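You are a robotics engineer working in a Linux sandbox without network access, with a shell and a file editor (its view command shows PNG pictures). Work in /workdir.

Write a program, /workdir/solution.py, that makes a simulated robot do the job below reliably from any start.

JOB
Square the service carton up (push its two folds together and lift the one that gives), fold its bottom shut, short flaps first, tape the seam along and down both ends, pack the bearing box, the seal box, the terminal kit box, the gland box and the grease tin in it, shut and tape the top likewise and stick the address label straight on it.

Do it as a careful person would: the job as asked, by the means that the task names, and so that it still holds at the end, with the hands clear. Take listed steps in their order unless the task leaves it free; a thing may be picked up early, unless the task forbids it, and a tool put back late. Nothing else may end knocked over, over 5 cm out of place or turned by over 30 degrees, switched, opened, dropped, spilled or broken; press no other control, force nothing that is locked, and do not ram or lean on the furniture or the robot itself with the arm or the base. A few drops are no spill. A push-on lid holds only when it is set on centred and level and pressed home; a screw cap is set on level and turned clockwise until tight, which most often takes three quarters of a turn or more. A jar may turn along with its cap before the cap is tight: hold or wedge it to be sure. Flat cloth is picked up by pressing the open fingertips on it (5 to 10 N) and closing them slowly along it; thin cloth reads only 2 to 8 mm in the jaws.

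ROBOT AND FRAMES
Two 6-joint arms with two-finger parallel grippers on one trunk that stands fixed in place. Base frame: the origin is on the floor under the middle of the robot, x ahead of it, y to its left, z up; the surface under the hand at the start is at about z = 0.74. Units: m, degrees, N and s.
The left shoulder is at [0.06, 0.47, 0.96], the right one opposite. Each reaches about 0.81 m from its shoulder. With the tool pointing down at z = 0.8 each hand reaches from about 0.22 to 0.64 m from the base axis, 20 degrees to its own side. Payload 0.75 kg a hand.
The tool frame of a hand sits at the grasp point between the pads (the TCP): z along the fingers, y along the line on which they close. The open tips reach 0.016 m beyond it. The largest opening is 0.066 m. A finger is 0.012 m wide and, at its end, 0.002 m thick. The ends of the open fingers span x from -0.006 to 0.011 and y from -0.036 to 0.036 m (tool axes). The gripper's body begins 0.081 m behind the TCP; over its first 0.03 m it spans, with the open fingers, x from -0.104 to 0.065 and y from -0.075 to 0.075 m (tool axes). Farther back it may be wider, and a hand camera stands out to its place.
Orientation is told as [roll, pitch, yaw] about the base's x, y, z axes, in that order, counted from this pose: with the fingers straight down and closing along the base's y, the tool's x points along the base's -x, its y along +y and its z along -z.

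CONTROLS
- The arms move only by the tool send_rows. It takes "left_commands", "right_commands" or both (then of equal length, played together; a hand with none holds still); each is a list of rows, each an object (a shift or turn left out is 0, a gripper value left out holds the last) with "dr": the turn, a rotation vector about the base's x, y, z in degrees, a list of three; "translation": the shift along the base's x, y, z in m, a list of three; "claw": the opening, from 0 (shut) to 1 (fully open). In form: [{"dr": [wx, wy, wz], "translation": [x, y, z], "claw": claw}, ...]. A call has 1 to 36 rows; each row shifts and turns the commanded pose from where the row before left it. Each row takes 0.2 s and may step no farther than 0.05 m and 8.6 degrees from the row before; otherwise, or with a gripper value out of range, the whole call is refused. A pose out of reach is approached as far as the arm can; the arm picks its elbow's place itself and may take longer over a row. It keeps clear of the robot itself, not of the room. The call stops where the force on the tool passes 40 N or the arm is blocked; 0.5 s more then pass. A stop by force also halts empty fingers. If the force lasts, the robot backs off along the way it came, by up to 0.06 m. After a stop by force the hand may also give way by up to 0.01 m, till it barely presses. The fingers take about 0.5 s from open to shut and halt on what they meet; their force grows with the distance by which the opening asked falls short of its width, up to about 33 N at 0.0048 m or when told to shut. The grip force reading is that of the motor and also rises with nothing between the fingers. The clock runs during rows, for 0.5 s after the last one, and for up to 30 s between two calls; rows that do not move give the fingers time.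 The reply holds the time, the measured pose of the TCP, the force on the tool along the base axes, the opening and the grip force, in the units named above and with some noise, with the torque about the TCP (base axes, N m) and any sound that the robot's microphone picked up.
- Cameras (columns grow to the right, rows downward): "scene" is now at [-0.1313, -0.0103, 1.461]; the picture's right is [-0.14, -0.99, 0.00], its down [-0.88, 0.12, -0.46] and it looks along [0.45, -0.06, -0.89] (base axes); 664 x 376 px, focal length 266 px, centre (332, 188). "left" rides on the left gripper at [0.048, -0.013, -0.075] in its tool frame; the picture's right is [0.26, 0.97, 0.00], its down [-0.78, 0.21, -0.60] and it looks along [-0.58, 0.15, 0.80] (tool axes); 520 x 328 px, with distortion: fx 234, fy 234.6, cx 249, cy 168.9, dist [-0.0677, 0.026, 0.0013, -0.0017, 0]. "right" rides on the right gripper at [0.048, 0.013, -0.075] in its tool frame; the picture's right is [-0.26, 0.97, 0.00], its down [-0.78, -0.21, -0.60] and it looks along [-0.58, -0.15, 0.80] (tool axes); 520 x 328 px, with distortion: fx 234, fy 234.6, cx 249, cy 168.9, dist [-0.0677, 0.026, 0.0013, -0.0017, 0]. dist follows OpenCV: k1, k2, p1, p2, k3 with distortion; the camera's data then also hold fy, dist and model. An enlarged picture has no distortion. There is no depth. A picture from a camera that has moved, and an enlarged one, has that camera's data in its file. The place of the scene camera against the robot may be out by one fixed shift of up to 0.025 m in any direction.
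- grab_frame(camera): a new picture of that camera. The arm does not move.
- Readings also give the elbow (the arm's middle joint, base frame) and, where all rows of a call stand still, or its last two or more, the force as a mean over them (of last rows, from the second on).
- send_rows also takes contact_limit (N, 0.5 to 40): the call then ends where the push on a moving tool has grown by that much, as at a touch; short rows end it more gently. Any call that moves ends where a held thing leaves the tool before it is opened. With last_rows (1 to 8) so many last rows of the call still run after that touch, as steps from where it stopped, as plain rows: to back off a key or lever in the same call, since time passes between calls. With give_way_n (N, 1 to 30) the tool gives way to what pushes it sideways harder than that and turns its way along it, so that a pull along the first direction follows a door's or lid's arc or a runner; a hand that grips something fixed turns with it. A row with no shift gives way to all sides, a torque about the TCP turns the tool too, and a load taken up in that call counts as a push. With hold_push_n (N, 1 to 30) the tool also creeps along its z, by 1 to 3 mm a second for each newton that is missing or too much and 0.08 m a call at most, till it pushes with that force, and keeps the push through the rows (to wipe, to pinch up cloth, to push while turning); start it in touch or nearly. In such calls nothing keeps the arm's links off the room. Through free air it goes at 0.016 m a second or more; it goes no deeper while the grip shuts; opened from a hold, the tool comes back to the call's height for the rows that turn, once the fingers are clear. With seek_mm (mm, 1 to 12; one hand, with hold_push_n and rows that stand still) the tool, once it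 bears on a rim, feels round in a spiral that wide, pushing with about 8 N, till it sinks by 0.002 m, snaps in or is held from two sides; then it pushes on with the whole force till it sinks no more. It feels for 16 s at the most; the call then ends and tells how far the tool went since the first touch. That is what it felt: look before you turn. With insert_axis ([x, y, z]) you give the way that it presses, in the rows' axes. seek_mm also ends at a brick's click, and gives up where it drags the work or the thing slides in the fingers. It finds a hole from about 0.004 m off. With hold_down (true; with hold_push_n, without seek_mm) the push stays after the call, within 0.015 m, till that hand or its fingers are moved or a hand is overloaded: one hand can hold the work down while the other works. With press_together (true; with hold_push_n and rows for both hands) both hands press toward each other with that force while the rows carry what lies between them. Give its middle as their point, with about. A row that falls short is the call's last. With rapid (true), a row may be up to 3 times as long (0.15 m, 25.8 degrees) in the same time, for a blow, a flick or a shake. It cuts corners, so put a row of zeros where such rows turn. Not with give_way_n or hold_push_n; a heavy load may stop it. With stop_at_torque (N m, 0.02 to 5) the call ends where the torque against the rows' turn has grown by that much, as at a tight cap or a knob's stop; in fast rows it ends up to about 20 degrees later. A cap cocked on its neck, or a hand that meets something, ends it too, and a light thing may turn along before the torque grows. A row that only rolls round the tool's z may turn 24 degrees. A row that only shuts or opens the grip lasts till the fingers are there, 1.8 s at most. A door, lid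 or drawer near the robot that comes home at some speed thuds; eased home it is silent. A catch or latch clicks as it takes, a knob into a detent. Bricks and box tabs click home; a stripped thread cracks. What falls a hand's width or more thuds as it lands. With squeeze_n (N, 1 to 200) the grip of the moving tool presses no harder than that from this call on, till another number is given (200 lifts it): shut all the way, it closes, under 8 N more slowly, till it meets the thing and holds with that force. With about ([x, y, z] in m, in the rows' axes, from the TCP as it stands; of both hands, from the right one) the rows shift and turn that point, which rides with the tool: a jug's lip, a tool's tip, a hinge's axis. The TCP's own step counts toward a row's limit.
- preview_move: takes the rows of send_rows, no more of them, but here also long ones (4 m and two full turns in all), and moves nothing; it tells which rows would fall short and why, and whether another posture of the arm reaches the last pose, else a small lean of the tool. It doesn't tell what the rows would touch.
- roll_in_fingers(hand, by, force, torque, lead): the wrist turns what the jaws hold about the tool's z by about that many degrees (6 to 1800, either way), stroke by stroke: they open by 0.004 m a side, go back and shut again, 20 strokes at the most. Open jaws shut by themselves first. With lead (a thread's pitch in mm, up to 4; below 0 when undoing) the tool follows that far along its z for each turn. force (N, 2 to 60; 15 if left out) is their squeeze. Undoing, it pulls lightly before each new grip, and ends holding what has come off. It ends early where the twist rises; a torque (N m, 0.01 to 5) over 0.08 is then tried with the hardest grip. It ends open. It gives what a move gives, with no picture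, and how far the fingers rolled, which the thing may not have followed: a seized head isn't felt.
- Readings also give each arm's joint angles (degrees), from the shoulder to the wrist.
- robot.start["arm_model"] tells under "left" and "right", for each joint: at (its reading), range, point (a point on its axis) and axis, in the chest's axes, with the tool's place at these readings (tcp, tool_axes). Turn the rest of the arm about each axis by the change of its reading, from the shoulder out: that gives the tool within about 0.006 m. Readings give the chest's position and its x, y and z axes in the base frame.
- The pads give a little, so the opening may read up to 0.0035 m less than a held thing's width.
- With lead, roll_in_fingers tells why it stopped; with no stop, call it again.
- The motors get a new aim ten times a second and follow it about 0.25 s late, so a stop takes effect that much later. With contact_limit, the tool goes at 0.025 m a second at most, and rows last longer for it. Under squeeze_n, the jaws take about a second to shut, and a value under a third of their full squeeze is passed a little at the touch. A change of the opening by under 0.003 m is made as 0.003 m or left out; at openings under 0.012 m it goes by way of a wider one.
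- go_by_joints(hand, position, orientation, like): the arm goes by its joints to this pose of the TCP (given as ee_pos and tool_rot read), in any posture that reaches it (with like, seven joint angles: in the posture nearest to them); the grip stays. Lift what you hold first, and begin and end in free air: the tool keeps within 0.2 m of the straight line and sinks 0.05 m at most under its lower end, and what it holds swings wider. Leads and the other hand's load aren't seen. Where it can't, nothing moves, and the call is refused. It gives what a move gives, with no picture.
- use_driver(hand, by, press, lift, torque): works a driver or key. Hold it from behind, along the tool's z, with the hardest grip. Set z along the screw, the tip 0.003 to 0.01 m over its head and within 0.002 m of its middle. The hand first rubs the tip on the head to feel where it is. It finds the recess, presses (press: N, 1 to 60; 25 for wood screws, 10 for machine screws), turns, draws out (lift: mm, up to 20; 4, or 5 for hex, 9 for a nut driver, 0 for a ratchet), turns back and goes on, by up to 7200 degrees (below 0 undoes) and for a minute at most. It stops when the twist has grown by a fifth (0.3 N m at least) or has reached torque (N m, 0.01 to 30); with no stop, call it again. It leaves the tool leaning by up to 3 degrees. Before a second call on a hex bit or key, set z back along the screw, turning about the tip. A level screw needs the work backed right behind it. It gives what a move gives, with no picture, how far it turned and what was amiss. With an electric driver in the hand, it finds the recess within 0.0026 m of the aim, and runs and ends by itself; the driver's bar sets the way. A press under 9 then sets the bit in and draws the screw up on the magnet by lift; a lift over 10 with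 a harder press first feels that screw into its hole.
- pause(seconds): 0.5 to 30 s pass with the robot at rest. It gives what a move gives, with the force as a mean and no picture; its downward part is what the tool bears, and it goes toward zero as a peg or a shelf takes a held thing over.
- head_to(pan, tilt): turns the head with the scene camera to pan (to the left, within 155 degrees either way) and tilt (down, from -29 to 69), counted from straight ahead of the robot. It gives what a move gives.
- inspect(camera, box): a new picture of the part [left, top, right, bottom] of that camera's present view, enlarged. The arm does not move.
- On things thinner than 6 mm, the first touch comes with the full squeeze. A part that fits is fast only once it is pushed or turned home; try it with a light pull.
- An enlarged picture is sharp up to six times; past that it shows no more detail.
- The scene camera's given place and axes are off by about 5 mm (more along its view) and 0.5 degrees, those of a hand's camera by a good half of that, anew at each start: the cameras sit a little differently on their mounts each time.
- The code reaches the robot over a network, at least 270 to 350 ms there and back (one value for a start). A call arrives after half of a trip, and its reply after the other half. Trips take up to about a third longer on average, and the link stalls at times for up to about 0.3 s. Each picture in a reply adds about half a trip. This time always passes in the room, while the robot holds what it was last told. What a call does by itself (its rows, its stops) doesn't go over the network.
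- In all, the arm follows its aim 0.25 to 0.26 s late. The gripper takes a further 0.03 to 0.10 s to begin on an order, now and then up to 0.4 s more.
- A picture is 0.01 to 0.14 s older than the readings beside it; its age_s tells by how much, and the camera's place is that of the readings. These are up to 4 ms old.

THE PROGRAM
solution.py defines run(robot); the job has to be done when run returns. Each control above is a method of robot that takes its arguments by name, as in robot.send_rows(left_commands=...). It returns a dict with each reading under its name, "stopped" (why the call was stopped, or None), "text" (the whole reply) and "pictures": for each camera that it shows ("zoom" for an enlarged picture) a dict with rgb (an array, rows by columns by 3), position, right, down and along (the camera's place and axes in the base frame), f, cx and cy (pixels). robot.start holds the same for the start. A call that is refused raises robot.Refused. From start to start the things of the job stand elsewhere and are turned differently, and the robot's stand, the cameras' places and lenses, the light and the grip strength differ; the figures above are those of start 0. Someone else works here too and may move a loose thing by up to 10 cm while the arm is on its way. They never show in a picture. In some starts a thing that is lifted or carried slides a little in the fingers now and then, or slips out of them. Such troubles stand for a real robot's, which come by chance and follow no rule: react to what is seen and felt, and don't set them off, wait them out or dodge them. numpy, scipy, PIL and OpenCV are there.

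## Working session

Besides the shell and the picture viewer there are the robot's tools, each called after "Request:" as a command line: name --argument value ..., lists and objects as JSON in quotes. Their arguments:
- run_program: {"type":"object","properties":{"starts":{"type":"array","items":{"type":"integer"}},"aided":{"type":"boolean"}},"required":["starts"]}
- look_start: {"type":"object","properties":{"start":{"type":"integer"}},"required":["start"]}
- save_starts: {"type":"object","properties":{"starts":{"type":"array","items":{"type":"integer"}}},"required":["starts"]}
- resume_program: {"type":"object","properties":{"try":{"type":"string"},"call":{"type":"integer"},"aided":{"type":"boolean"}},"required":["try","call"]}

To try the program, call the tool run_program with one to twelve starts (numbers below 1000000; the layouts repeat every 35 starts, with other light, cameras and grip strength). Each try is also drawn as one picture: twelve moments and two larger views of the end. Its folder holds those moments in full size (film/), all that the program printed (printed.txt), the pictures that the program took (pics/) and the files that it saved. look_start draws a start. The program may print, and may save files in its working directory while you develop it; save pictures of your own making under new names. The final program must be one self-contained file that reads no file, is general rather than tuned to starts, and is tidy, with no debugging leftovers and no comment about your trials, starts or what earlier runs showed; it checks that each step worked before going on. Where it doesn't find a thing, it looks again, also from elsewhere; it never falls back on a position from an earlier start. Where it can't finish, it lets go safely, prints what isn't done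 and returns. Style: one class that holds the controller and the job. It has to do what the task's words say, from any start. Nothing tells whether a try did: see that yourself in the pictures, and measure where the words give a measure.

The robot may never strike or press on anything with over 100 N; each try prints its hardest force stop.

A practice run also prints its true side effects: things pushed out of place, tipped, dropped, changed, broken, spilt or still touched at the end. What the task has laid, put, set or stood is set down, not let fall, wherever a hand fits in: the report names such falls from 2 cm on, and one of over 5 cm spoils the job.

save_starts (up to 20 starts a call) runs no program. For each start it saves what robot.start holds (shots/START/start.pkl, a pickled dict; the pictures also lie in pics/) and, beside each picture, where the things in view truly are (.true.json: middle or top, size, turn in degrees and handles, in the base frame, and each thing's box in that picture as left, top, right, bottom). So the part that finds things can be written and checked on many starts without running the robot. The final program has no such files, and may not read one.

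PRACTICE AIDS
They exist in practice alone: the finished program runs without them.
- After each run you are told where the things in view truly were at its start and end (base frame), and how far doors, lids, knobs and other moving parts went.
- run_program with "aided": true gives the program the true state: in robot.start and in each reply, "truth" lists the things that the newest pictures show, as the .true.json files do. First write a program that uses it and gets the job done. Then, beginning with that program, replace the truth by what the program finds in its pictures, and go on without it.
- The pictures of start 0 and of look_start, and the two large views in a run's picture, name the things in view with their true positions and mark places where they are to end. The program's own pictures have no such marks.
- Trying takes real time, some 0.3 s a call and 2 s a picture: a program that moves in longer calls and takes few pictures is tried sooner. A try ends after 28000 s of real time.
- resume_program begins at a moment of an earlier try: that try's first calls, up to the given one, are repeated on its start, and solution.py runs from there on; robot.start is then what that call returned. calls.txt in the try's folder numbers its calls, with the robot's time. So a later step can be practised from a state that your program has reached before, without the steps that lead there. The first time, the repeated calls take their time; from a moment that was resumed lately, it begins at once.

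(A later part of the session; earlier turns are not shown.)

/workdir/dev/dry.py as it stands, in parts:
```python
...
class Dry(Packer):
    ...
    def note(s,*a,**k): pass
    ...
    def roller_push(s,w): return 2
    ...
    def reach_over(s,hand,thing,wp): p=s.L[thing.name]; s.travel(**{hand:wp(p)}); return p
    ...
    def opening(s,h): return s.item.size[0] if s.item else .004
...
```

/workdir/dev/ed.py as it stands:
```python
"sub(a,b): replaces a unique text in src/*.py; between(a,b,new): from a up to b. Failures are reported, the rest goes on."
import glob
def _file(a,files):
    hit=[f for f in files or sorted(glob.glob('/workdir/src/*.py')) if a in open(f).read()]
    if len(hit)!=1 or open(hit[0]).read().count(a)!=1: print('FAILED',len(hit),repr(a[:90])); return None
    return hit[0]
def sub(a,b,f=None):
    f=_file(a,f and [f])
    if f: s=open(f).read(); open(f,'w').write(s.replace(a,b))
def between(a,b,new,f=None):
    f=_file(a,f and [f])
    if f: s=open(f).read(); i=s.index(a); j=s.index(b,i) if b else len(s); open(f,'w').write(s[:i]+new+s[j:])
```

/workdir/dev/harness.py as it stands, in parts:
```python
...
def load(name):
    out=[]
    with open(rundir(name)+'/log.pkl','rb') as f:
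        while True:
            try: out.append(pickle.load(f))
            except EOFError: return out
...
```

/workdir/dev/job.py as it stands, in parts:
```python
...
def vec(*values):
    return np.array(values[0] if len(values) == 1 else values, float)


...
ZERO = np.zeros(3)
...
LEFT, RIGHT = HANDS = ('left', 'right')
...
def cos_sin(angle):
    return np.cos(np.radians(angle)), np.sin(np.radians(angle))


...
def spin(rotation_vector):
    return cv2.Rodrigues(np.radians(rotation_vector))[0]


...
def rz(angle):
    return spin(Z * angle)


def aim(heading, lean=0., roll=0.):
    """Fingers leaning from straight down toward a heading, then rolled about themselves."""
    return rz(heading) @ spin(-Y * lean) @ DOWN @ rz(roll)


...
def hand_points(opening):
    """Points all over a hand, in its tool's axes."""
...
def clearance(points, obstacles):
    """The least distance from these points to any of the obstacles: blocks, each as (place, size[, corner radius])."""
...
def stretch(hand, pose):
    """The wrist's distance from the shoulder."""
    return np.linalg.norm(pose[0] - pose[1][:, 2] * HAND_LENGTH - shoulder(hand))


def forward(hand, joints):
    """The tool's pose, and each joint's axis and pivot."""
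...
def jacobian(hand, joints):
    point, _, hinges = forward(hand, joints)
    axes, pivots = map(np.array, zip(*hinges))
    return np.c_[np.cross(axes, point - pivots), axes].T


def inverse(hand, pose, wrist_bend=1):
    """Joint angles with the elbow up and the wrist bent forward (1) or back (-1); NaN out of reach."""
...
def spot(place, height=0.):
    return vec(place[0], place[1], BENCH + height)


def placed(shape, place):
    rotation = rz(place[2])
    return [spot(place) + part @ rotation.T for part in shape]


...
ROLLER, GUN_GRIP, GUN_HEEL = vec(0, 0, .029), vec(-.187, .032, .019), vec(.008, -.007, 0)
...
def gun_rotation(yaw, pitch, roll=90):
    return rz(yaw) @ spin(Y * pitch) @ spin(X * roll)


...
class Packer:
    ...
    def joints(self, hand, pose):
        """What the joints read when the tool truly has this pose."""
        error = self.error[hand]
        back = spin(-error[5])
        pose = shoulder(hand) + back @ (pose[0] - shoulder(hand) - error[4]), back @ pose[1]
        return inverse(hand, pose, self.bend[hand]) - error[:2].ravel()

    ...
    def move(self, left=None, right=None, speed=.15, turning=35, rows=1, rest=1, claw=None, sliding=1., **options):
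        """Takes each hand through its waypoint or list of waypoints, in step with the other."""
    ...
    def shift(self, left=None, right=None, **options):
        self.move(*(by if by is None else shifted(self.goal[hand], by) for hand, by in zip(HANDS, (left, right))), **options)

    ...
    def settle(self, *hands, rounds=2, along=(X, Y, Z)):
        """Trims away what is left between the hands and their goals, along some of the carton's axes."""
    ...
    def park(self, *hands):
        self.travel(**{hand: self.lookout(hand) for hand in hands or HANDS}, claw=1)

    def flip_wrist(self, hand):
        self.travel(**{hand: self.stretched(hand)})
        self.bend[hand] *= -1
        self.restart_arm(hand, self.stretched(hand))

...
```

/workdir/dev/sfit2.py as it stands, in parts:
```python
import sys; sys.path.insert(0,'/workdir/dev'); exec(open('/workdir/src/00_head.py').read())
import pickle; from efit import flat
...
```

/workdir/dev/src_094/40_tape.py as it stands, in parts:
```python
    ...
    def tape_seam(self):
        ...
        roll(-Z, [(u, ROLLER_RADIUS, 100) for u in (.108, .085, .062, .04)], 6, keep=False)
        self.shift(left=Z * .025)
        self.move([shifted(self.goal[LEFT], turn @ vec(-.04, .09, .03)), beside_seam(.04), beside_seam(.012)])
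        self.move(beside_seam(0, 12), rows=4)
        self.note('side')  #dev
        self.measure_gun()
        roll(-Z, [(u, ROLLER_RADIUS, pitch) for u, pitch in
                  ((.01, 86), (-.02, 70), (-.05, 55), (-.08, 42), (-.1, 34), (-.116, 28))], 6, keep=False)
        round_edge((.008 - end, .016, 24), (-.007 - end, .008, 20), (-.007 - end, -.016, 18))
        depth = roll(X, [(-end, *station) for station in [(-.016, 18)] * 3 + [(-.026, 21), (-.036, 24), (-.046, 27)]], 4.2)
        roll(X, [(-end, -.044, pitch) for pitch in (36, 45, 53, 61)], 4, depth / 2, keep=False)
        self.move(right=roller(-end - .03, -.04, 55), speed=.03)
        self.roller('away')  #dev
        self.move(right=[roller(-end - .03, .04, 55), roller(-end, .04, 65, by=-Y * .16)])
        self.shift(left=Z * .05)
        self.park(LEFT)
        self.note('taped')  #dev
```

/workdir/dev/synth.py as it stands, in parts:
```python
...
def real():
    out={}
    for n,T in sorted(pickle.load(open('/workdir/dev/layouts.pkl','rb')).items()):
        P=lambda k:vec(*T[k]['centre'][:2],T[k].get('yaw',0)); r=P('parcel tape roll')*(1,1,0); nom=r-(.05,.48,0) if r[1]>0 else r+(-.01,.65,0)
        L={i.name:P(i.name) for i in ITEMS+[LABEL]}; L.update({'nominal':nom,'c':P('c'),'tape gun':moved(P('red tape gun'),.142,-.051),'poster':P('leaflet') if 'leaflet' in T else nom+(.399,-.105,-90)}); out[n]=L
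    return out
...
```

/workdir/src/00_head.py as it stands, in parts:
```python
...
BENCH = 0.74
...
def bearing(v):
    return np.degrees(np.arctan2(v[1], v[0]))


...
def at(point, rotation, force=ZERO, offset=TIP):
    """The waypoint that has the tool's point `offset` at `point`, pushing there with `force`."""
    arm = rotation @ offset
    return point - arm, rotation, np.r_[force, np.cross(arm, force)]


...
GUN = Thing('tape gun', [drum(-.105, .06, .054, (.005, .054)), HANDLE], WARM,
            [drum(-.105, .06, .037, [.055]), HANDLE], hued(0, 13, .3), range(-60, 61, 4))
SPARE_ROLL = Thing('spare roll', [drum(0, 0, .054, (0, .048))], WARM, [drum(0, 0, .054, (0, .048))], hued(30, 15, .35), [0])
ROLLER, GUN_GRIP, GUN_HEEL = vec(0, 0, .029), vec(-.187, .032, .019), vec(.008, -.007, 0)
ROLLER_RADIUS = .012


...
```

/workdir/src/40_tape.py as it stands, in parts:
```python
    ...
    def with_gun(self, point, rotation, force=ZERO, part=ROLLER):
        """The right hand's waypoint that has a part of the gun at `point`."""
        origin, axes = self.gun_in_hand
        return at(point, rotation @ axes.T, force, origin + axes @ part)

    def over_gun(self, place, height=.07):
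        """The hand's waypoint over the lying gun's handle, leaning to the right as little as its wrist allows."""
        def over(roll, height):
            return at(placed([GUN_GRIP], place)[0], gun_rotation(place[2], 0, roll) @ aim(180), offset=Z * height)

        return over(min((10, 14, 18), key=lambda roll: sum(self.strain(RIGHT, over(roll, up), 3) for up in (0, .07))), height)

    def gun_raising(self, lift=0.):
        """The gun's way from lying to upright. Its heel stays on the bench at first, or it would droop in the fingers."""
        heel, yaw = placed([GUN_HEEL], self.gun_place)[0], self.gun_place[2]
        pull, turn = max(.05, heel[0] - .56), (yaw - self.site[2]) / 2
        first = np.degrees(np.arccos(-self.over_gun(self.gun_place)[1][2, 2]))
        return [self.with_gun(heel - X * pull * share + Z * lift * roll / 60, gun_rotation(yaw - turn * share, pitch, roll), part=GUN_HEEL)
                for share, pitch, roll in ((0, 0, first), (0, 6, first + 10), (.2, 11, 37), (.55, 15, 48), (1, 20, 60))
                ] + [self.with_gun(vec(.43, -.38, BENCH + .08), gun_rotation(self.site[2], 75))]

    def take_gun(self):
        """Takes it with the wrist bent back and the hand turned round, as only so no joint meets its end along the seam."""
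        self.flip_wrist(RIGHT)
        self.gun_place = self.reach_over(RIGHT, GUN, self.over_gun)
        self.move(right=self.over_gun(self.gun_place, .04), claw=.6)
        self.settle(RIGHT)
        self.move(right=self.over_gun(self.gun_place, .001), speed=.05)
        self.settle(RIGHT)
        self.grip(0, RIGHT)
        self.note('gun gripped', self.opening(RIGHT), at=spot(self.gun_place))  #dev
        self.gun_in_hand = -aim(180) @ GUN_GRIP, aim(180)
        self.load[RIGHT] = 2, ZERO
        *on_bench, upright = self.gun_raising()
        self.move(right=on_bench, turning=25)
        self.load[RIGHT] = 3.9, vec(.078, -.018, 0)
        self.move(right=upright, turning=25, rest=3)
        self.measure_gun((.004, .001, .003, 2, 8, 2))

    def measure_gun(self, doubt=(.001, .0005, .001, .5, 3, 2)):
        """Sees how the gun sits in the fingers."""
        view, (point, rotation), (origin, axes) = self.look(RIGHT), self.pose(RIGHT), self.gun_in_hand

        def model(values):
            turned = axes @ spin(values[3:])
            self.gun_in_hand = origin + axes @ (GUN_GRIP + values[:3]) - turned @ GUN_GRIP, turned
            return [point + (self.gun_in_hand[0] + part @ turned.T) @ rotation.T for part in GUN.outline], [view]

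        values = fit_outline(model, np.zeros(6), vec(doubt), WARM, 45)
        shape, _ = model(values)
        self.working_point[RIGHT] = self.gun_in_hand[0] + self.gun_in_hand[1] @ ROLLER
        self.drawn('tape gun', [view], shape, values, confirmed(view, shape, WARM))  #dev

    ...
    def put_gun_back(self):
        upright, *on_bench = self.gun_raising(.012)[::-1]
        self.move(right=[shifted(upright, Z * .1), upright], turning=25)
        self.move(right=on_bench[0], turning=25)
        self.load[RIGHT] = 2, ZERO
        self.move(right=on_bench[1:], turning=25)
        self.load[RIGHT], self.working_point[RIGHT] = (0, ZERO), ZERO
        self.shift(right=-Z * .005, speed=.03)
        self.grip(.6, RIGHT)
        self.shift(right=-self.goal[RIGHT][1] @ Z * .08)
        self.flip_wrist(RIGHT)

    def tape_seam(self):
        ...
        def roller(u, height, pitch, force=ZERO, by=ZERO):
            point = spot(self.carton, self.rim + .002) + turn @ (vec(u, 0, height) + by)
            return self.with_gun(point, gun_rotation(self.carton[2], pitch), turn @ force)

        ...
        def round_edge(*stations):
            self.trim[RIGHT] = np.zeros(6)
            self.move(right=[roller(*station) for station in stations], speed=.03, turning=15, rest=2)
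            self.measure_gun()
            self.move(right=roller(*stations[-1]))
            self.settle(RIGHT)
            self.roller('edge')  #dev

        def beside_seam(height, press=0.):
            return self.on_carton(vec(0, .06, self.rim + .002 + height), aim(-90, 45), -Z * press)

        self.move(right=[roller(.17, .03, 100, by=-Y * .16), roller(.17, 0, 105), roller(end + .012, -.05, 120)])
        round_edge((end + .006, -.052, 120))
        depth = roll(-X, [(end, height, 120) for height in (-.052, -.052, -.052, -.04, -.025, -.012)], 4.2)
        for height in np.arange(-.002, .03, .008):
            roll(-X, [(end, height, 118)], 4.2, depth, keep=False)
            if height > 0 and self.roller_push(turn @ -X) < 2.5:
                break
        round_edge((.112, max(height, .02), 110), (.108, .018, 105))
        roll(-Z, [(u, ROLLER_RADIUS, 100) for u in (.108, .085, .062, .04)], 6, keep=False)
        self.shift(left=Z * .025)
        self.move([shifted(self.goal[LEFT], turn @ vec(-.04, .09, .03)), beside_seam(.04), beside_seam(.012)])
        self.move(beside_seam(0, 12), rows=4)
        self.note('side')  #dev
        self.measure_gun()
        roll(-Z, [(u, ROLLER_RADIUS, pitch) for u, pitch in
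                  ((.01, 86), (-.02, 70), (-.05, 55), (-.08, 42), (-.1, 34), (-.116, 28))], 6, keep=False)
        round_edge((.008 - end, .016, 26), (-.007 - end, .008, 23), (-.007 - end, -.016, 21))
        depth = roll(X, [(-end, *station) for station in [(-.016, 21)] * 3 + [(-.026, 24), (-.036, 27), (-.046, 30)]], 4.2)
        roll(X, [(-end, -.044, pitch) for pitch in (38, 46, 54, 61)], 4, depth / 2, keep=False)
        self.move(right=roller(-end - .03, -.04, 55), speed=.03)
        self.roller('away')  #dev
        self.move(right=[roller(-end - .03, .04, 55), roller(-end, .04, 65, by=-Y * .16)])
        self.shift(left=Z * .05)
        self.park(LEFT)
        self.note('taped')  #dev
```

View /workdir/dev/v.png

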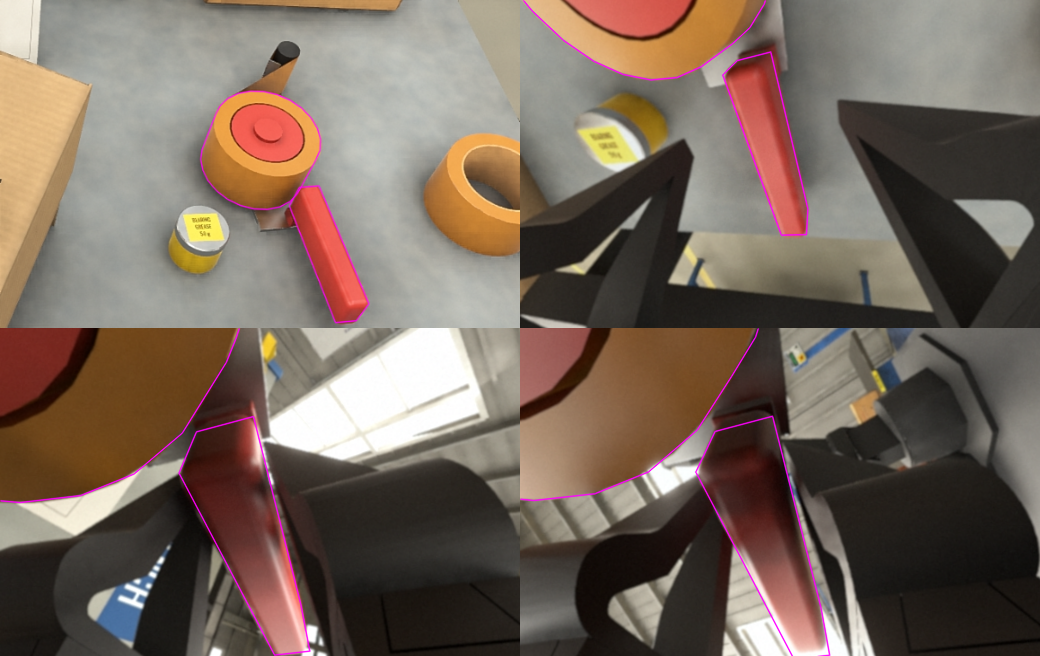

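```bash
cd /workdir; cat > dev/k_gun.py <<'E'
import sys; sys.path.insert(0,'/workdir/dev')
from job import *
import synth
np.set_printoptions(precision=3,suppress=True,linewidth=250)
HP=hand_points(.021)
def tool(lam): return spin(-Y*lam)@aim(180)
def wg(point,rot,lam,grip,part=ROLLER):
    R=rot@tool(lam); return point+rot@(grip-part),R
def st(site,rim,u,h,pitch,lam,grip,bend):
    p=spot(site,rim+.002)+rz(site[2])@vec(u,0,h); w=wg(p,gun_rotation(site[2],pitch),lam,grip)
    q=inverse(RIGHT,w,bend); pts=w[0]+HP@w[1].T
    c=clearance(pts,[(ZERO,vec(.36,1.6,.093))])
    co,si=cos_sin(pitch); g=3.9*((-.109-grip[0])*co+.018*si); lev=-grip[0]*si+.032*co
    tau=g+(lev*4.2 if u<-.13 else -lev*4.2 if u>.13 else -6*(-grip[0]*co-.032*si))
    return f'p{pitch:4d} s{stretch(RIGHT,w):.3f} q{q.round()} plat {c*1e3:4.0f} tau {tau:.2f} needF {abs(tau)*cos_sin(lam)[0]/.0285:.0f} xmax {pts[:,0].max():.2f}'
if __name__=='__main__':
  for lam,grip in ((0,GUN_GRIP),(35,vec(-.182,.032,.026)),(45,vec(-.18,.032,.028))):
    for yaw in (-25,-35,-45):
        site=vec(.36,-.03,yaw); print('lam',lam,'yaw',yaw)
        for rim,u,h,ps in ((.187,.136,-.012,(100,110,120)),(.104,-.136,-.016,(18,)),(.104,-.136,-.046,(26,30,61))):
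            for p in ps: print('   ',rim,u,h,st(site,rim,u,h,p,lam,grip,-1))
E
python dev/k_gun.py
```

```text
lam 0 yaw -25
    0.187 0.136 -0.012 p 100 s0.461 q[ 25.  22.  92. -65. -46.  66.] plat  230 tau -0.73 needF 26 xmax 0.59
    0.187 0.136 -0.012 p 110 s0.477 q[ 22.  26.  88. -67. -48.  77.] plat  225 tau -0.73 needF 26 xmax 0.61
    0.187 0.136 -0.012 p 120 s0.491 q[ 19.  31.  83. -68. -50.  88.] plat  245 tau -0.70 needF 25 xmax 0.64
    0.104 -0.136 -0.016 p  18 s0.403 q[ 98.  37. 108.  38. -61. -93.] plat    7 tau 0.68 needF 24 xmax 0.12
    0.104 -0.136 -0.046 p  26 s0.396 q[ 96.  37. 110.  36. -62. -83.] plat    1 tau 0.77 needF 27 xmax 0.14
    0.104 -0.136 -0.046 p  30 s0.391 q[ 95.  35. 111.  35. -61. -79.] plat   12 tau 0.81 needF 28 xmax 0.14
    0.104 -0.136 -0.046 p  61 s0.355 q[ 84.  22. 120.  23. -54. -43.] plat   76 tau 0.96 needF 34 xmax 0.22
lam 0 yaw -35
    0.187 0.136 -0.012 p 100 s0.416 q[ 26.  14. 105. -50. -40.  53.] plat  216 tau -0.73 needF 26 xmax 0.55
    0.187 0.136 -0.012 p 110 s0.427 q[ 22.  17. 102. -53. -43.  64.] plat  211 tau -0.73 needF 26 xmax 0.58
    0.187 0.136 -0.012 p 120 s0.437 q[ 19.  22.  99. -55. -46.  75.] plat  214 tau -0.70 needF 25 xmax 0.60
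    0.104 -0.136 -0.016 p  18 s0.464 q[  97.   44.   91.   52.  -59. -105.] plat    7 tau 0.68 needF 24 xmax 0.14
    0.104 -0.136 -0.046 p  26 s0.456 q[ 96.  44.  94.  49. -60. -95.] plat    1 tau 0.77 needF 27 xmax 0.15
    0.104 -0.136 -0.046 p  30 s0.450 q[ 95.  42.  95.  49. -59. -91.] plat   12 tau 0.81 needF 28 xmax 0.15
    0.104 -0.136 -0.046 p  61 s0.400 q[ 86.  28. 109.  40. -54. -55.] plat   76 tau 0.96 needF 34 xmax 0.22
lam 0 yaw -45
    0.187 0.136 -0.012 p 100 s0.374 q[ 28.   6. 115. -30. -35.  35.] plat  216 tau -0.73 needF 26 xmax 0.53
    0.187 0.136 -0.012 p 110 s0.378 q[ 24.   9. 114. -36. -39.  49.] plat  198 tau -0.73 needF 26 xmax 0.55
    0.187 0.136 -0.012 p 120 s0.383 q[ 20.  13. 113. -39. -43.  61.] plat  175 tau -0.70 needF 25 xmax 0.57
    0.104 -0.136 -0.016 p  18 s0.525 q[  95.   54.   71.   65.  -58. -120.] plat    7 tau 0.68 needF 24 xmax 0.17
    0.104 -0.136 -0.046 p  26 s0.515 q[  94.   53.   75.   62.  -59. -109.] plat    1 tau 0.77 needF 27 xmax 0.18
    0.104 -0.136 -0.046 p  30 s0.508 q[  94.   50.   77.   62.  -59. -104.] plat   12 tau 0.81 needF 28 xmax 0.19
    0.104 -0.136 -0.046 p  61 s0.447 q[ 87.  34.  96.  54. -55. -67.] plat   76 tau 0.96 needF 34 xmax 0.25
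lam 35 yaw -25
    0.187 0.136 -0.012 p 100 s0.534 q[  25.   24.   68. -133.  -55.  129.] plat  290 tau -0.71 needF 20 xmax 0.60
    0.187 0.136 -0.012 p 110 s0.556 q[  21.   32.   58. -127.  -63.  133.] plat  301 tau -0.70 needF 20 xmax 0.63
    0.187 0.136 -0.012 p 120 s0.575 q[  18.   40.   48. -122.  -71.  139.] plat  331 tau -0.68 needF 19 xmax 0.67
    0.104 -0.136 -0.016 p  18 s0.487 q[ 106.   44.   84.   89.  -72. -128.] plat   20 tau 0.66 needF 19 xmax 0.11
    0.104 -0.136 -0.046 p  26 s0.474 q[ 105.   41.   88.   90.  -67. -122.] plat   18 tau 0.74 needF 21 xmax 0.12
    0.104 -0.136 -0.046 p  30 s0.467 q[ 104.   38.   90.   91.  -64. -120.] plat   32 tau 0.78 needF 22 xmax 0.13
    0.104 -0.136 -0.046 p  61 s0.417 q[  89.   17.  104.  100.  -37. -111.] plat  115 tau 0.93 needF 27 xmax 0.20
lam 35 yaw -35
    0.187 0.136 -0.012 p 100 s0.493 q[  25.   14.   83. -135.  -44.  133.] plat  262 tau -0.71 needF 20 xmax 0.57
    0.187 0.136 -0.012 p 110 s0.507 q[  20.   19.   78. -126.  -52.  132.] plat  283 tau -0.70 needF 20 xmax 0.60
    0.187 0.136 -0.012 p 120 s0.520 q[  16.   26.   73. -120.  -59.  133.] plat  299 tau -0.68 needF 19 xmax 0.64
    0.104 -0.136 -0.016 p  18 s0.557 q[ 103.   57.   58.   96.  -78. -142.] plat   20 tau 0.66 needF 19 xmax 0.14
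    0.104 -0.136 -0.046 p  26 s0.543 q[ 102.   53.   64.   98.  -74. -134.] plat   18 tau 0.74 needF 21 xmax 0.15
    0.104 -0.136 -0.046 p  30 s0.534 q[ 101.   49.   68.  100.  -71. -131.] plat   32 tau 0.78 needF 22 xmax 0.15
    0.104 -0.136 -0.046 p  61 s0.467 q[  90.   25.   90.  108.  -47. -116.] plat  115 tau 0.93 needF 27 xmax 0.22
lam 35 yaw -45
    0.187 0.136 -0.012 p 100 s0.453 q[  27.    5.   95. -141.  -34.  143.] plat  247 tau -0.71 needF 20 xmax 0.53
    0.187 0.136 -0.012 p 110 s0.459 q[  20.    9.   93. -127.  -41.  135.] plat  253 tau -0.70 needF 20 xmax 0.56
    0.187 0.136 -0.012 p 120 s0.465 q[  15.   14.   91. -117.  -48.  132.] plat  266 tau -0.68 needF 19 xmax 0.60
    0.104 -0.136 -0.016 p  18 s0.624 q[nan nan nan nan nan nan] plat   20 tau 0.66 needF 19 xmax 0.17
    0.104 -0.136 -0.046 p  26 s0.608 q[nan nan nan nan nan nan] plat   18 tau 0.74 needF 21 xmax 0.18
    0.104 -0.136 -0.046 p  30 s0.598 q[  98.   68.   29.  106.  -82. -149.] plat   32 tau 0.78 needF 22 xmax 0.19
    0.104 -0.136 -0.046 p  61 s0.517 q[  89.   35.   74.  114.  -58. -120.] plat  115 tau 0.93 needF 27 xmax 0.24
lam 45 yaw -25
    0.187 0.136 -0.012 p 100 s0.562 q[  26.   28.   55. -144.  -67.  140.] plat  293 tau -0.70 needF 17 xmax 0.60
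    0.187 0.136 -0.012 p 110 s0.584 q[  22.   38.   42. -137.  -76.  143.] plat  306 tau -0.69 needF 17 xmax 0.64
    0.187 0.136 -0.012 p 120 s0.604 q[  18.   53.   20. -131.  -88.  153.] plat  339 tau -0.67 needF 17 xmax 0.68
    0.104 -0.136 -0.016 p  18 s0.518 q[ 107.   48.   74.   99.  -80. -137.] plat   23 tau 0.65 needF 16 xmax 0.11
    0.104 -0.136 -0.046 p  26 s0.504 q[ 105.   44.   79.  101.  -74. -131.] plat   23 tau 0.73 needF 18 xmax 0.12
    0.104 -0.136 -0.046 p  30 s0.497 q[ 104.   41.   81.  103.  -71. -130.] plat   37 tau 0.77 needF 19 xmax 0.13
    0.104 -0.136 -0.046 p  61 s0.446 q[  90.   19.   97.  120.  -44. -130.] plat  120 tau 0.92 needF 23 xmax 0.20
lam 45 yaw -35
    0.187 0.136 -0.012 p 100 s0.522 q[  26.   18.   72. -147.  -56.  145.] plat  269 tau -0.70 needF 17 xmax 0.57
    0.187 0.136 -0.012 p 110 s0.537 q[  21.   24.   67. -138.  -63.  143.] plat  288 tau -0.69 needF 17 xmax 0.61
    0.187 0.136 -0.012 p 120 s0.550 q[  16.   31.   61. -130.  -70.  144.] plat  309 tau -0.67 needF 17 xmax 0.65
    0.104 -0.136 -0.016 p  18 s0.588 q[ 103.   65.   39.  103.  -89. -153.] plat   23 tau 0.65 needF 16 xmax 0.14
    0.104 -0.136 -0.046 p  26 s0.573 q[ 102.   59.   49.  107.  -83. -144.] plat   23 tau 0.73 needF 18 xmax 0.15
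    0.104 -0.136 -0.046 p  30 s0.564 q[ 101.   55.   54.  109.  -81. -141.] plat   37 tau 0.77 needF 19 xmax 0.15
    0.104 -0.136 -0.046 p  61 s0.496 q[  90.   28.   82.  124.  -55. -130.] plat  120 tau 0.92 needF 23 xmax 0.22
lam 45 yaw -45
    0.187 0.136 -0.012 p 100 s0.484 q[  27.    8.   85. -153.  -47.  155.] plat  256 tau -0.70 needF 17 xmax 0.54
    0.187 0.136 -0.012 p 110 s0.489 q[  20.   13.   84. -139.  -53.  147.] plat  259 tau -0.69 needF 17 xmax 0.58
    0.187 0.136 -0.012 p 120 s0.496 q[  15.   18.   82. -129.  -58.  143.] plat  272 tau -0.67 needF 17 xmax 0.61
    0.104 -0.136 -0.016 p  18 s0.654 q[nan nan nan nan nan nan] plat   23 tau 0.65 needF 16 xmax 0.17
    0.104 -0.136 -0.046 p  26 s0.638 q[nan nan nan nan nan nan] plat   23 tau 0.73 needF 18 xmax 0.18
    0.104 -0.136 -0.046 p  30 s0.628 q[nan nan nan nan nan nan] plat   37 tau 0.77 needF 19 xmax 0.19
    0.104 -0.136 -0.046 p  61 s0.545 q[  88.   39.   63.  127.  -67. -131.] plat  120 tau 0.92 needF 23 xmax 0.24
```

```bash
cd /workdir; cat > dev/k_f.py <<'E'
import sys; sys.path.insert(0,'/workdir/dev')
import harness,pickle,glob,os
from job import *
np.set_printoptions(precision=2,suppress=True,linewidth=250)
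rows=[]
for d in ['095_start0','095_start2','095_start7','094_start22']:
    L=harness.load(d); ck=pickle.load(open(f'runs/{d}/check.pkl','rb')); ns={k:pickle.loads(v)[0] for k,v in ck.items()}
    for i,e in enumerate(L):
        if e[0]!='send_rows' or not isinstance(e[2],dict) or 'right_joint angles' not in e[2]: continue
        r=e[2]; q=np.delete(vec(r['right_joint angles']),2); J=jacobian(RIGHT,q); w=np.r_[r['right_ft_force'],r['right_moment']]
        rows.append((q,J,w,stretch(RIGHT,forward(RIGHT,q)),d,i))
print(L[0][2].keys())
tau=vec([J.T@w for q,J,w,*_ in rows]); lev=vec([J[2] for q,J,*_ in rows]); S=vec([r[3] for r in rows]); F=vec([np.linalg.norm(r[2][:3]) for r in rows])
for lo in np.arange(.3,.58,.02):
    m=(S>=lo)&(S<lo+.02)
    if m.any(): print('%.2f'%lo,m.sum(),'F',np.percentile(F[m],(50,90,100)),'tau5',np.percentile(tau[m],5,axis=0),'tau95',np.percentile(tau[m],95,axis=0))
E
python dev/k_f.py; grep -h "roll\|edge" runs/095_start0/dbg.txt | head -16 | cut -c1-170
```

```text
dict_keys(['stopped', 'text', 't', 'left_ee_pos', 'left_tool_rot', 'left_ft_force', 'left_moment', 'left_opening', 'left_gripper_force', 'left_joint angles', 'left_elbow', 'right_ee_pos', 'right_tool_rot', 'right_ft_force', 'right_moment', 'right_opening', 'right_gripper_force', 'right_joint angles', 'right_elbow', 'chest position', 'chest axes', 'head pan, tilt', 'truth', 'pictures', 'arm_model'])
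0.30 99 F [ 7.52 10.79 27.45] tau5 [-0.97 -1.6  -2.27 -0.54 -1.31 -0.1 ] tau95 [0.68 2.02 3.88 0.37 1.28 0.12]
0.32 91 F [ 7.63 15.26 21.17] tau5 [-3.35 -1.78 -2.25 -1.45 -1.42 -0.14] tau95 [0.79 2.64 4.85 0.24 1.54 0.11]
0.34 145 F [ 6.97 16.45 27.94] tau5 [-2.18 -2.89 -2.34 -0.7  -1.68 -0.4 ] tau95 [2.86 5.75 2.99 0.3  2.51 0.72]
0.36 194 F [ 8.94 17.59 33.82] tau5 [-2.33 -5.15 -2.6  -0.73 -1.94 -0.18] tau95 [3.08 6.06 3.61 0.55 2.6  0.77]
0.38 230 F [ 9.86 18.32 31.  ] tau5 [-1.4  -6.58 -3.17 -0.64 -1.49 -0.52] tau95 [3.67 6.36 2.88 0.75 2.86 0.76]
0.40 139 F [ 9.23 18.05 19.64] tau5 [-2.   -6.32 -3.82 -0.63 -1.67 -0.13] tau95 [3.68 6.35 3.31 0.79 2.92 0.71]
0.42 262 F [ 7.95 13.19 29.67] tau5 [-1.63 -7.04 -3.5  -0.41 -2.03 -0.07] tau95 [0.65 2.49 2.97 0.72 1.37 0.33]
0.44 194 F [ 9.23 16.89 23.17] tau5 [-2.61 -7.2  -4.24 -1.05 -2.15 -0.09] tau95 [1.05 4.87 3.72 0.73 2.21 0.36]
0.46 181 F [10.31 18.62 23.19] tau5 [-3.79 -3.85 -3.73 -1.18 -2.31 -0.72] tau95 [0.99 7.21 3.74 0.62 3.16 0.16]
0.48 722 F [ 2.86 12.37 23.18] tau5 [-2.26 -2.03 -2.29 -0.73 -1.02 -0.56] tau95 [0.92 6.39 2.61 0.52 2.54 0.06]
0.50 193 F [ 8.83 15.36 22.78] tau5 [-2.48 -4.08 -3.92 -0.89 -2.53 -0.19] tau95 [1.91 6.11 3.67 0.63 2.97 0.05]
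0.52 88 F [13.3  21.17 25.57] tau5 [-4.34 -3.03 -3.52 -1.38 -2.63 -0.77] tau95 [1.68 7.57 4.08 0.35 3.65 0.04]
0.54 28 F [14.77 16.56 17.91] tau5 [-1.79 -0.09  1.3  -0.85 -0.49 -0.04] tau95 [1.96 2.5  4.3  0.62 3.14 0.08]
0.56 5 F [15.52 21.81 24.79] tau5 [-2.66 -6.36 -1.27 -0.88 -0.43 -0.13] tau95 [-0.08  2.19  3.11  0.91  3.45  0.04]
[274] edge mine [142m -0m -51m] p121 true [142m -1m -52m] p121 [359m -40m -26] lag [-0m 0m 1m] F3 op21.8
[277] roll 0 4.5 mine [136m -0m -51m] p121 true [138m -0m -57m] p120 [359m -40m -26] lag [0m 0m 1m] F6 op21.8
[279] roll -1m 3.2 mine [135m 0m -51m] p121 true [140m -1m -58m] p119 [359m -40m -26] lag [2m -0m 1m] F7 op21.8
[282] roll 2m 4.5 mine [134m -0m -51m] p121 true [140m 0m -57m] p118 [359m -40m -26] lag [-0m 0m 1m] F16 op22.0
[285] roll 1m 4.8 mine [134m 0m -39m] p120 true [139m 2m -47m] p118 [359m -40m -26] lag [1m -0m 1m] F14 op22.0
[288] roll -1m 4.2 mine [134m 1m -23m] p120 true [141m 1m -31m] p118 [359m -40m -26] lag [3m -1m -0m] F19 op22.0
[290] roll -1m 3.2 mine [134m 1m -11m] p120 true [139m 1m -18m] p118 [359m -40m -26] lag [3m -1m 1m] F13 op22.1
[293] roll 2m 4.4 mine [133m 0m 3m] p118 true [138m 1m -2m] p116 [359m -40m -26] lag [2m -0m -3m] F4 op22.1
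[296] roll 2m 1.8 mine [126m 1m 17m] p120 true [132m 3m 10m] p118 [359m -40m -26] lag [9m -1m -9m] F5 op22.1
[302] edge mine [107m 1m 23m] p105 true [107m 0m 20m] p105 [359m -40m -26] lag [1m -1m -3m] F3 op21.8
[305] roll 0 6.3 mine [110m 0m 14m] p100 true [109m 1m 13m] p101 [359m -40m -26] lag [-2m -0m 0m] F9 op21.7
[308] roll 0 6.6 mine [87m 1m 13m] p100 true [84m -0m 13m] p102 [359m -40m -26] lag [-2m -1m 1m] F9 op21.7
[310] roll 0 4.8 mine [65m 1m 13m] p100 true [62m -0m 14m] p101 [359m -40m -26] lag [-3m -1m 1m] F10 op21.7
[312] roll 0 5.5 mine [42m 1m 13m] p100 true [39m 1m 14m] p101 [359m -40m -26] lag [-2m -1m 1m] F10 op21.7
[319] roll 0 -5.5 mine [14m -0m 15m] p85 true [16m -4m 13m] p85 [363m -33m -26] lag [-4m 0m -1m] F11 op21.7
[321] roll 0 9.5 mine [-17m -1m 15m] p69 true [-13m -7m 13m] p69 [364m -32m -26] lag [-3m 1m -1m] F8 op21.7
```

```bash
cd /workdir; cat > dev/k2.py <<'E'
from k_gun import *
Ls=synth.real(); G=vec([L['tape gun'] for L in Ls.values()]); print(G.min(0),G.max(0)); print(np.sort(G[:,2]).round())
lam=40; grip=vec(-.181,.032,.027)
site=vec(.36,-.03,-28)
for rim in(.187,.104):
  for u,h,p in ((.136,-.05,105),(.136,-.012,105),(.108,.012,100),(.04,.012,100),(.01,.012,86),(-.02,.012,70),(-.05,.012,55),(-.08,.012,42),(-.116,.012,28),(-.136,-.016,18),(-.136,-.046,23),(-.136,-.046,60)):
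    print(rim,u,st(site,rim,u,h,p,lam,grip,1))
for g in G[np.argsort(G[:,2])][::3]:
    out=[]
    for roll in (0,15,30):
        R=gun_rotation(g[2],0,roll)@tool(lam); w=placed([grip],g)[0],R
        out.append(f'{inverse(RIGHT,w,1).round()[3:]}')
    print(g,'s%.2f'%stretch(RIGHT,w),inverse(RIGHT,w,1).round()[:3],*out)
E
cd dev; python k2.py
```

```text
[  0.562  -0.512 -15.   ] [ 0.672 -0.251 34.   ]
[-15.  -3.   3.   5.  10.  10.  10.  10.  10.  23.  24.  26.  28.  34.]
0.187 0.136 p 105 s0.529 q[ 23.  27.  70.  47.  56. -49.] plat  278 tau -0.70 needF 19 xmax 0.61
0.187 0.136 p 105 s0.546 q[ 23.  26.  63.  44.  61. -43.] plat  296 tau -0.70 needF 19 xmax 0.61
0.187 0.108 p 100 s0.534 q[ 28.  19.  68.  38.  57. -40.] plat  277 tau 0.40 needF 11 xmax 0.57
0.187 0.04 p 100 s0.505 q[ 36.  12.  78.  35.  50. -34.] plat  268 tau 0.40 needF 11 xmax 0.51
0.187 0.01 p  86 s0.484 q[ 50.   5.  85.  10.  40. -18.] plat  275 tau 0.21 needF 6 xmax 0.43
0.187 -0.02 p  70 s0.474 q[ 68.   4.  88. -27.  40.  10.] plat  271 tau -0.03 needF 1 xmax 0.34
0.187 -0.05 p  55 s0.477 q[ 83.   9.  87. -53.  50.  27.] plat  253 tau -0.25 needF 7 xmax 0.27
0.187 -0.08 p  42 s0.491 q[ 93.  18.  83. -67.  61.  33.] plat  217 tau -0.42 needF 11 xmax 0.21
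0.187 -0.116 p  28 s0.516 q[102.  30.  74. -76.  73.  32.] plat  169 tau -0.59 needF 16 xmax 0.15
0.187 -0.136 p  18 s0.530 q[106.  41.  69. -82.  79.  33.] plat  104 tau 0.65 needF 18 xmax 0.12
0.187 -0.136 p  23 s0.521 q[105.  40.  73. -80.  76.  39.] plat   93 tau 0.71 needF 19 xmax 0.13
0.187 -0.136 p  60 s0.477 q[ 90.  15.  87. -57.  51.  41.] plat  202 tau 0.93 needF 25 xmax 0.21
0.104 0.136 p 105 s0.502 q[ 23.  30.  79.  56.  48. -63.] plat  268 tau -0.70 needF 19 xmax 0.61
0.104 0.136 p 105 s0.513 q[ 23.  28.  76.  51.  51. -56.] plat  274 tau -0.70 needF 19 xmax 0.61
0.104 0.108 p 100 s0.495 q[ 28.  20.  82.  46.  46. -53.] plat  240 tau 0.40 needF 11 xmax 0.57
0.104 0.04 p 100 s0.464 q[ 36.  14.  91.  45.  38. -48.] plat  204 tau 0.40 needF 11 xmax 0.51
0.104 0.01 p  86 s0.439 q[ 50.   7.  98.  15.  25. -24.] plat  196 tau 0.21 needF 6 xmax 0.43
0.104 -0.02 p  70 s0.429 q[ 68.   7. 101. -40.  27.  25.] plat  188 tau -0.03 needF 1 xmax 0.34
0.104 -0.05 p  55 s0.439 q[ 83.  13.  99. -66.  42.  45.] plat  170 tau -0.25 needF 7 xmax 0.27
0.104 -0.08 p  42 s0.461 q[ 93.  23.  92. -75.  57.  49.] plat  134 tau -0.42 needF 11 xmax 0.21
0.104 -0.116 p  28 s0.498 q[102.  36.  81. -80.  70.  45.] plat   86 tau -0.59 needF 16 xmax 0.15
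0.104 -0.136 p  18 s0.524 q[106.  49.  72. -84.  78.  44.] plat   21 tau 0.65 needF 18 xmax 0.12
0.104 -0.136 p  23 s0.515 q[105.  48.  75. -83.  74.  49.] plat   10 tau 0.71 needF 19 xmax 0.13
0.104 -0.136 p  60 s0.448 q[ 90.  21.  96. -68.  44.  58.] plat  119 tau 0.93 needF 25 xmax 0.21
[  0.601  -0.506 -15.   ] s0.24 [  0.  28. 145.] [-133.   27.  -18.] [-171.   30.   20.] [162.  42.  45.]
[ 0.612 -0.438  5.   ] s0.26 [ -9.  29. 141.] [-175.   27.   -2.] [150.  31.  32.] [127.  42.  53.]
[ 0.663 -0.512 10.   ] s0.34 [-24.  34. 123.] [138.  22.  22.] [106.  30.  56.] [92. 43. 74.]
[ 0.672 -0.441 23.   ] s0.37 [-21.  37. 115.] [115.  24.  35.] [90. 34. 65.] [79. 47. 80.]
[ 0.607 -0.364 28.   ] s0.31 [-15.  32. 129.] [135.  27.  17.] [105.  35.  49.] [89. 46. 67.]
```

```bash
cd /workdir; cp -r src dev/src_098
PYTHONPATH=dev python - <<'E'
from ed import *
sub("ROLLER, GUN_GRIP, GUN_HEEL = vec(0, 0, .029), vec(-.187, .032, .019), vec(.008, -.007, 0)\nROLLER_RADIUS = .012\n",
"ROLLER, GUN_HEEL, GUN_CENTRE = vec(0, 0, .029), vec(.008, -.007, 0), vec(-.109, .05, .027)\nROLLER_RADIUS = .012\n"
"GUN_GRIP, GUN_HOLD = vec(-.182, .032, .027), spin(-Y * 40) @ aim(180)      # aslant, the pads bear more of its twist\n",f='src/00_head.py')
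between("    def over_gun(","    def measure_gun(",'''    def over_gun(self, place, height=.07):
        """The hand's waypoint over the lying gun's handle, turned and leaning to the right as little as its wrist allows."""
        def over(skew, roll, height):
            return at(placed([GUN_GRIP], place)[0], gun_rotation(place[2] + skew, 0, roll) @ GUN_HOLD, offset=Z * height)

        ways = (0, 4), (0, 9), (3, 12), (7, 14), (11, 16), (15, 18)
        return over(*next((way for way in ways if all(0 < self.joints(RIGHT, over(*way, up))[3] < 168 for up in (0, .07))),
                          ways[-1]), height)

    def gun_raising(self, lift=0.):
        """The gun's way from lying to upright. Its heel stays on the bench at first, or it would droop in the fingers."""
        point, rotation, _ = self.over_gun(self.gun_place, 0)
        lying = rotation @ GUN_HOLD.T
        yaw, first = bearing(lying[:, 0]), np.degrees(np.arcsin(lying[2, 1]))
        heel = placed([GUN_HEEL - GUN_GRIP * (1, 1, 0)], (*point[:2], yaw))[0]
        pull, turn = max(.03, heel[0] - .58), (yaw - self.site[2]) / 2
        return [self.with_gun(heel - X * pull * share + Z * lift * roll / 60, gun_rotation(yaw - turn * share, pitch, roll), part=GUN_HEEL)
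                for share, pitch, roll in ((0, 0, first), (0, 6, first + 10), (.2, 11, 37), (.55, 15, 48), (1, 20, 60))
                ] + [self.with_gun(vec(.46, -.36, BENCH + .08), gun_rotation(self.site[2], 80))]

    def take_gun(self):
        self.gun_place = self.reach_over(RIGHT, GUN, self.over_gun)
        self.move(right=self.over_gun(self.gun_place, .04), claw=.7)
        self.settle(RIGHT)
        self.move(right=self.over_gun(self.gun_place, .001), speed=.05)
        self.settle(RIGHT)
        self.grip(0, RIGHT)
        self.note('gun gripped', self.opening(RIGHT), at=spot(self.gun_place))  #dev
        self.gun_in_hand = -GUN_HOLD.T @ GUN_GRIP, GUN_HOLD.T
        self.load[RIGHT] = 2, ZERO
        *on_bench, upright = self.gun_raising()
        self.move(right=on_bench, turning=25)
        self.load[RIGHT] = 3.9, (GUN_CENTRE - GUN_GRIP) @ GUN_HOLD
        self.move(right=upright, turning=25, rest=3)
        self.measure_gun((.004, .001, .003, 2, 8, 2))

''',f='src/40_tape.py')
sub("        self.shift(right=-self.goal[RIGHT][1] @ Z * .08)\n        self.flip_wrist(RIGHT)\n","        self.shift(right=-self.goal[RIGHT][1] @ Z * .08)\n        self.park(RIGHT)\n",f='src/40_tape.py')
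between("        self.move(right=[roller(.17, .03, 100","        roll(-Z, [(u, ROLLER_RADIUS, 100)",'''        self.move(right=[roller(.16, -.01, 95, by=-Y * .16), roller(end + .02, -.04, 102), roller(end + .012, -.05, 105)])
        round_edge((end + .006, -.052, 105))
        depth = roll(-X, [(end, *station) for station in [(-.052, 105)] * 3 + [(-.04, 103), (-.025, 101), (-.012, 99)]], 4.2)
        for height in np.arange(-.002, .03, .008):
            roll(-X, [(end, height, 97)], 4.2, depth, keep=False)
            if height > 0 and self.roller_push(turn @ -X) < 2.5:
                break
        round_edge((.112, max(height, .02), 97), (.108, .018, 97))
''',f='src/40_tape.py')
sub("roll(-Z, [(u, ROLLER_RADIUS, 100)","roll(-Z, [(u, ROLLER_RADIUS, 97)",f='src/40_tape.py')
sub("(-.007 - end, -.016, 21))","(-.007 - end, -.016, 18))",f='src/40_tape.py')
sub("[(-.016, 21)] * 3 + [(-.026, 24), (-.036, 27), (-.046, 30)]","[(-.016, 18)] * 3 + [(-.026, 20), (-.036, 22), (-.046, 24)]",f='src/40_tape.py')
sub("for pitch in (38, 46, 54, 61)]","for pitch in (34, 44, 54, 61)]",f='src/40_tape.py')
E
OMP_NUM_THREADS=1 python dev/dry.py -c -q 2>&1 | cut -c1-220 | tail -30
```

```text
0  | drag [  0.383   0.018 -87.   ] by [-0.028  0.     0.   ] ; FAIL take_gun right out of reach [ 0.436 -0.395  0.912] 0.286 [ -9.   2. 135.  81.  42. 177.] [1239, 501]
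1  | drag [  0.436  -0.015 -88.   ] by [ 0.  0. -2.] ; FAIL take_gun right out of reach [ 0.437 -0.379  0.917] 0.298 [ -8.   4. 132.  78.  46. 180.] [1239, 501]
2  | make_room: aside grease tin [ 0.361 -0.211]->[ 0.3  -0.24] ; FAIL take_gun right out of reach [ 0.435 -0.326  0.912] 0.286 [  5.   3. 135.  89.  34. 177.] [1239, 501]
3  | drag [  0.383  -0.044 -78.   ] by [ -0.03    0.025 -12.   ] ; FAIL take_gun right out of reach [ 0.437 -0.409  0.912] 0.284 [-10.   2. 135.  80.  41. 178.] [1239, 501]
4  | make_room: aside bearing box [0.237 0.078]->[0.497 0.3  ] ; FAIL take_gun right out of reach [ 0.415 -0.383  0.917] 0.278 [ -9.   1. 137.  78.  46. 178.] [1239, 501]
5  | make_room: aside bearing box [0.411 0.154]->[0.37 0.2 ] ; FAIL take_gun right out of reach [ 0.436 -0.407  0.917] 0.301 [-13.   4. 132.  75.  49. 179.] [1239, 501]
7  | drag [  0.382  -0.019 -77.   ] by [  0.      0.025 -13.   ] ; make_room: aside gland box [0.33  0.166]->[0.34 0.38] ; FAIL take_gun right out of reach [ 0.436 -0.39   0.912] 0.286 [ -8.   2. 135.  81.  41. 177.] [12
10  | FAIL take_gun right out of reach [ 0.435 -0.441  0.912] 0.299 [-18.   5. 132.  74.  49. 175.] [1239, 501]
12  | FAIL take_gun right out of reach [ 0.437 -0.368  0.917] 0.298 [ -6.   4. 132.  79.  45. 180.] [1239, 501]
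14  | FAIL take_gun right out of reach [ 0.435 -0.443  0.912] 0.299 [-19.   5. 132.  74.  50. 175.] [1239, 501]
16  | make_room: aside bearing box [0.336 0.121]->[0.49 0.28] ; FAIL take_gun right out of reach [ 0.435 -0.443  0.912] 0.299 [-19.   5. 132.  74.  50. 175.] [1239, 501]
21  | FAIL take_gun right out of reach [ 0.435 -0.383  0.912] 0.286 [ -7.   3. 135.  81.  42. 177.] [1239, 501]
22  | FAIL take_gun right out of reach [ 0.436 -0.306  0.913] 0.300 [  6.   5. 132.  87.  39. 177.] [1239, 501]
23  | drag [  0.39    0.035 -90.   ] by [ 0.   -0.03  0.  ] ; FAIL take_gun right out of reach [ 0.418 -0.38   0.922] 0.274 [  -7.   -2.  137.   79.   42. -175.] [1239, 501]
square_up               left   stretch 0.565 (10) margin 10 q2 (10)
square_up               right  stretch 0.571 (22) margin 21 q-5 (12)
turn_lengthwise         right  stretch 0.556 (16) margin 21 q6 (22)
take_gun                right  stretch 0.434 (3) margin 0 q6 (23)
NEAR take_gun right platform 1 [(-2, 23)]
```

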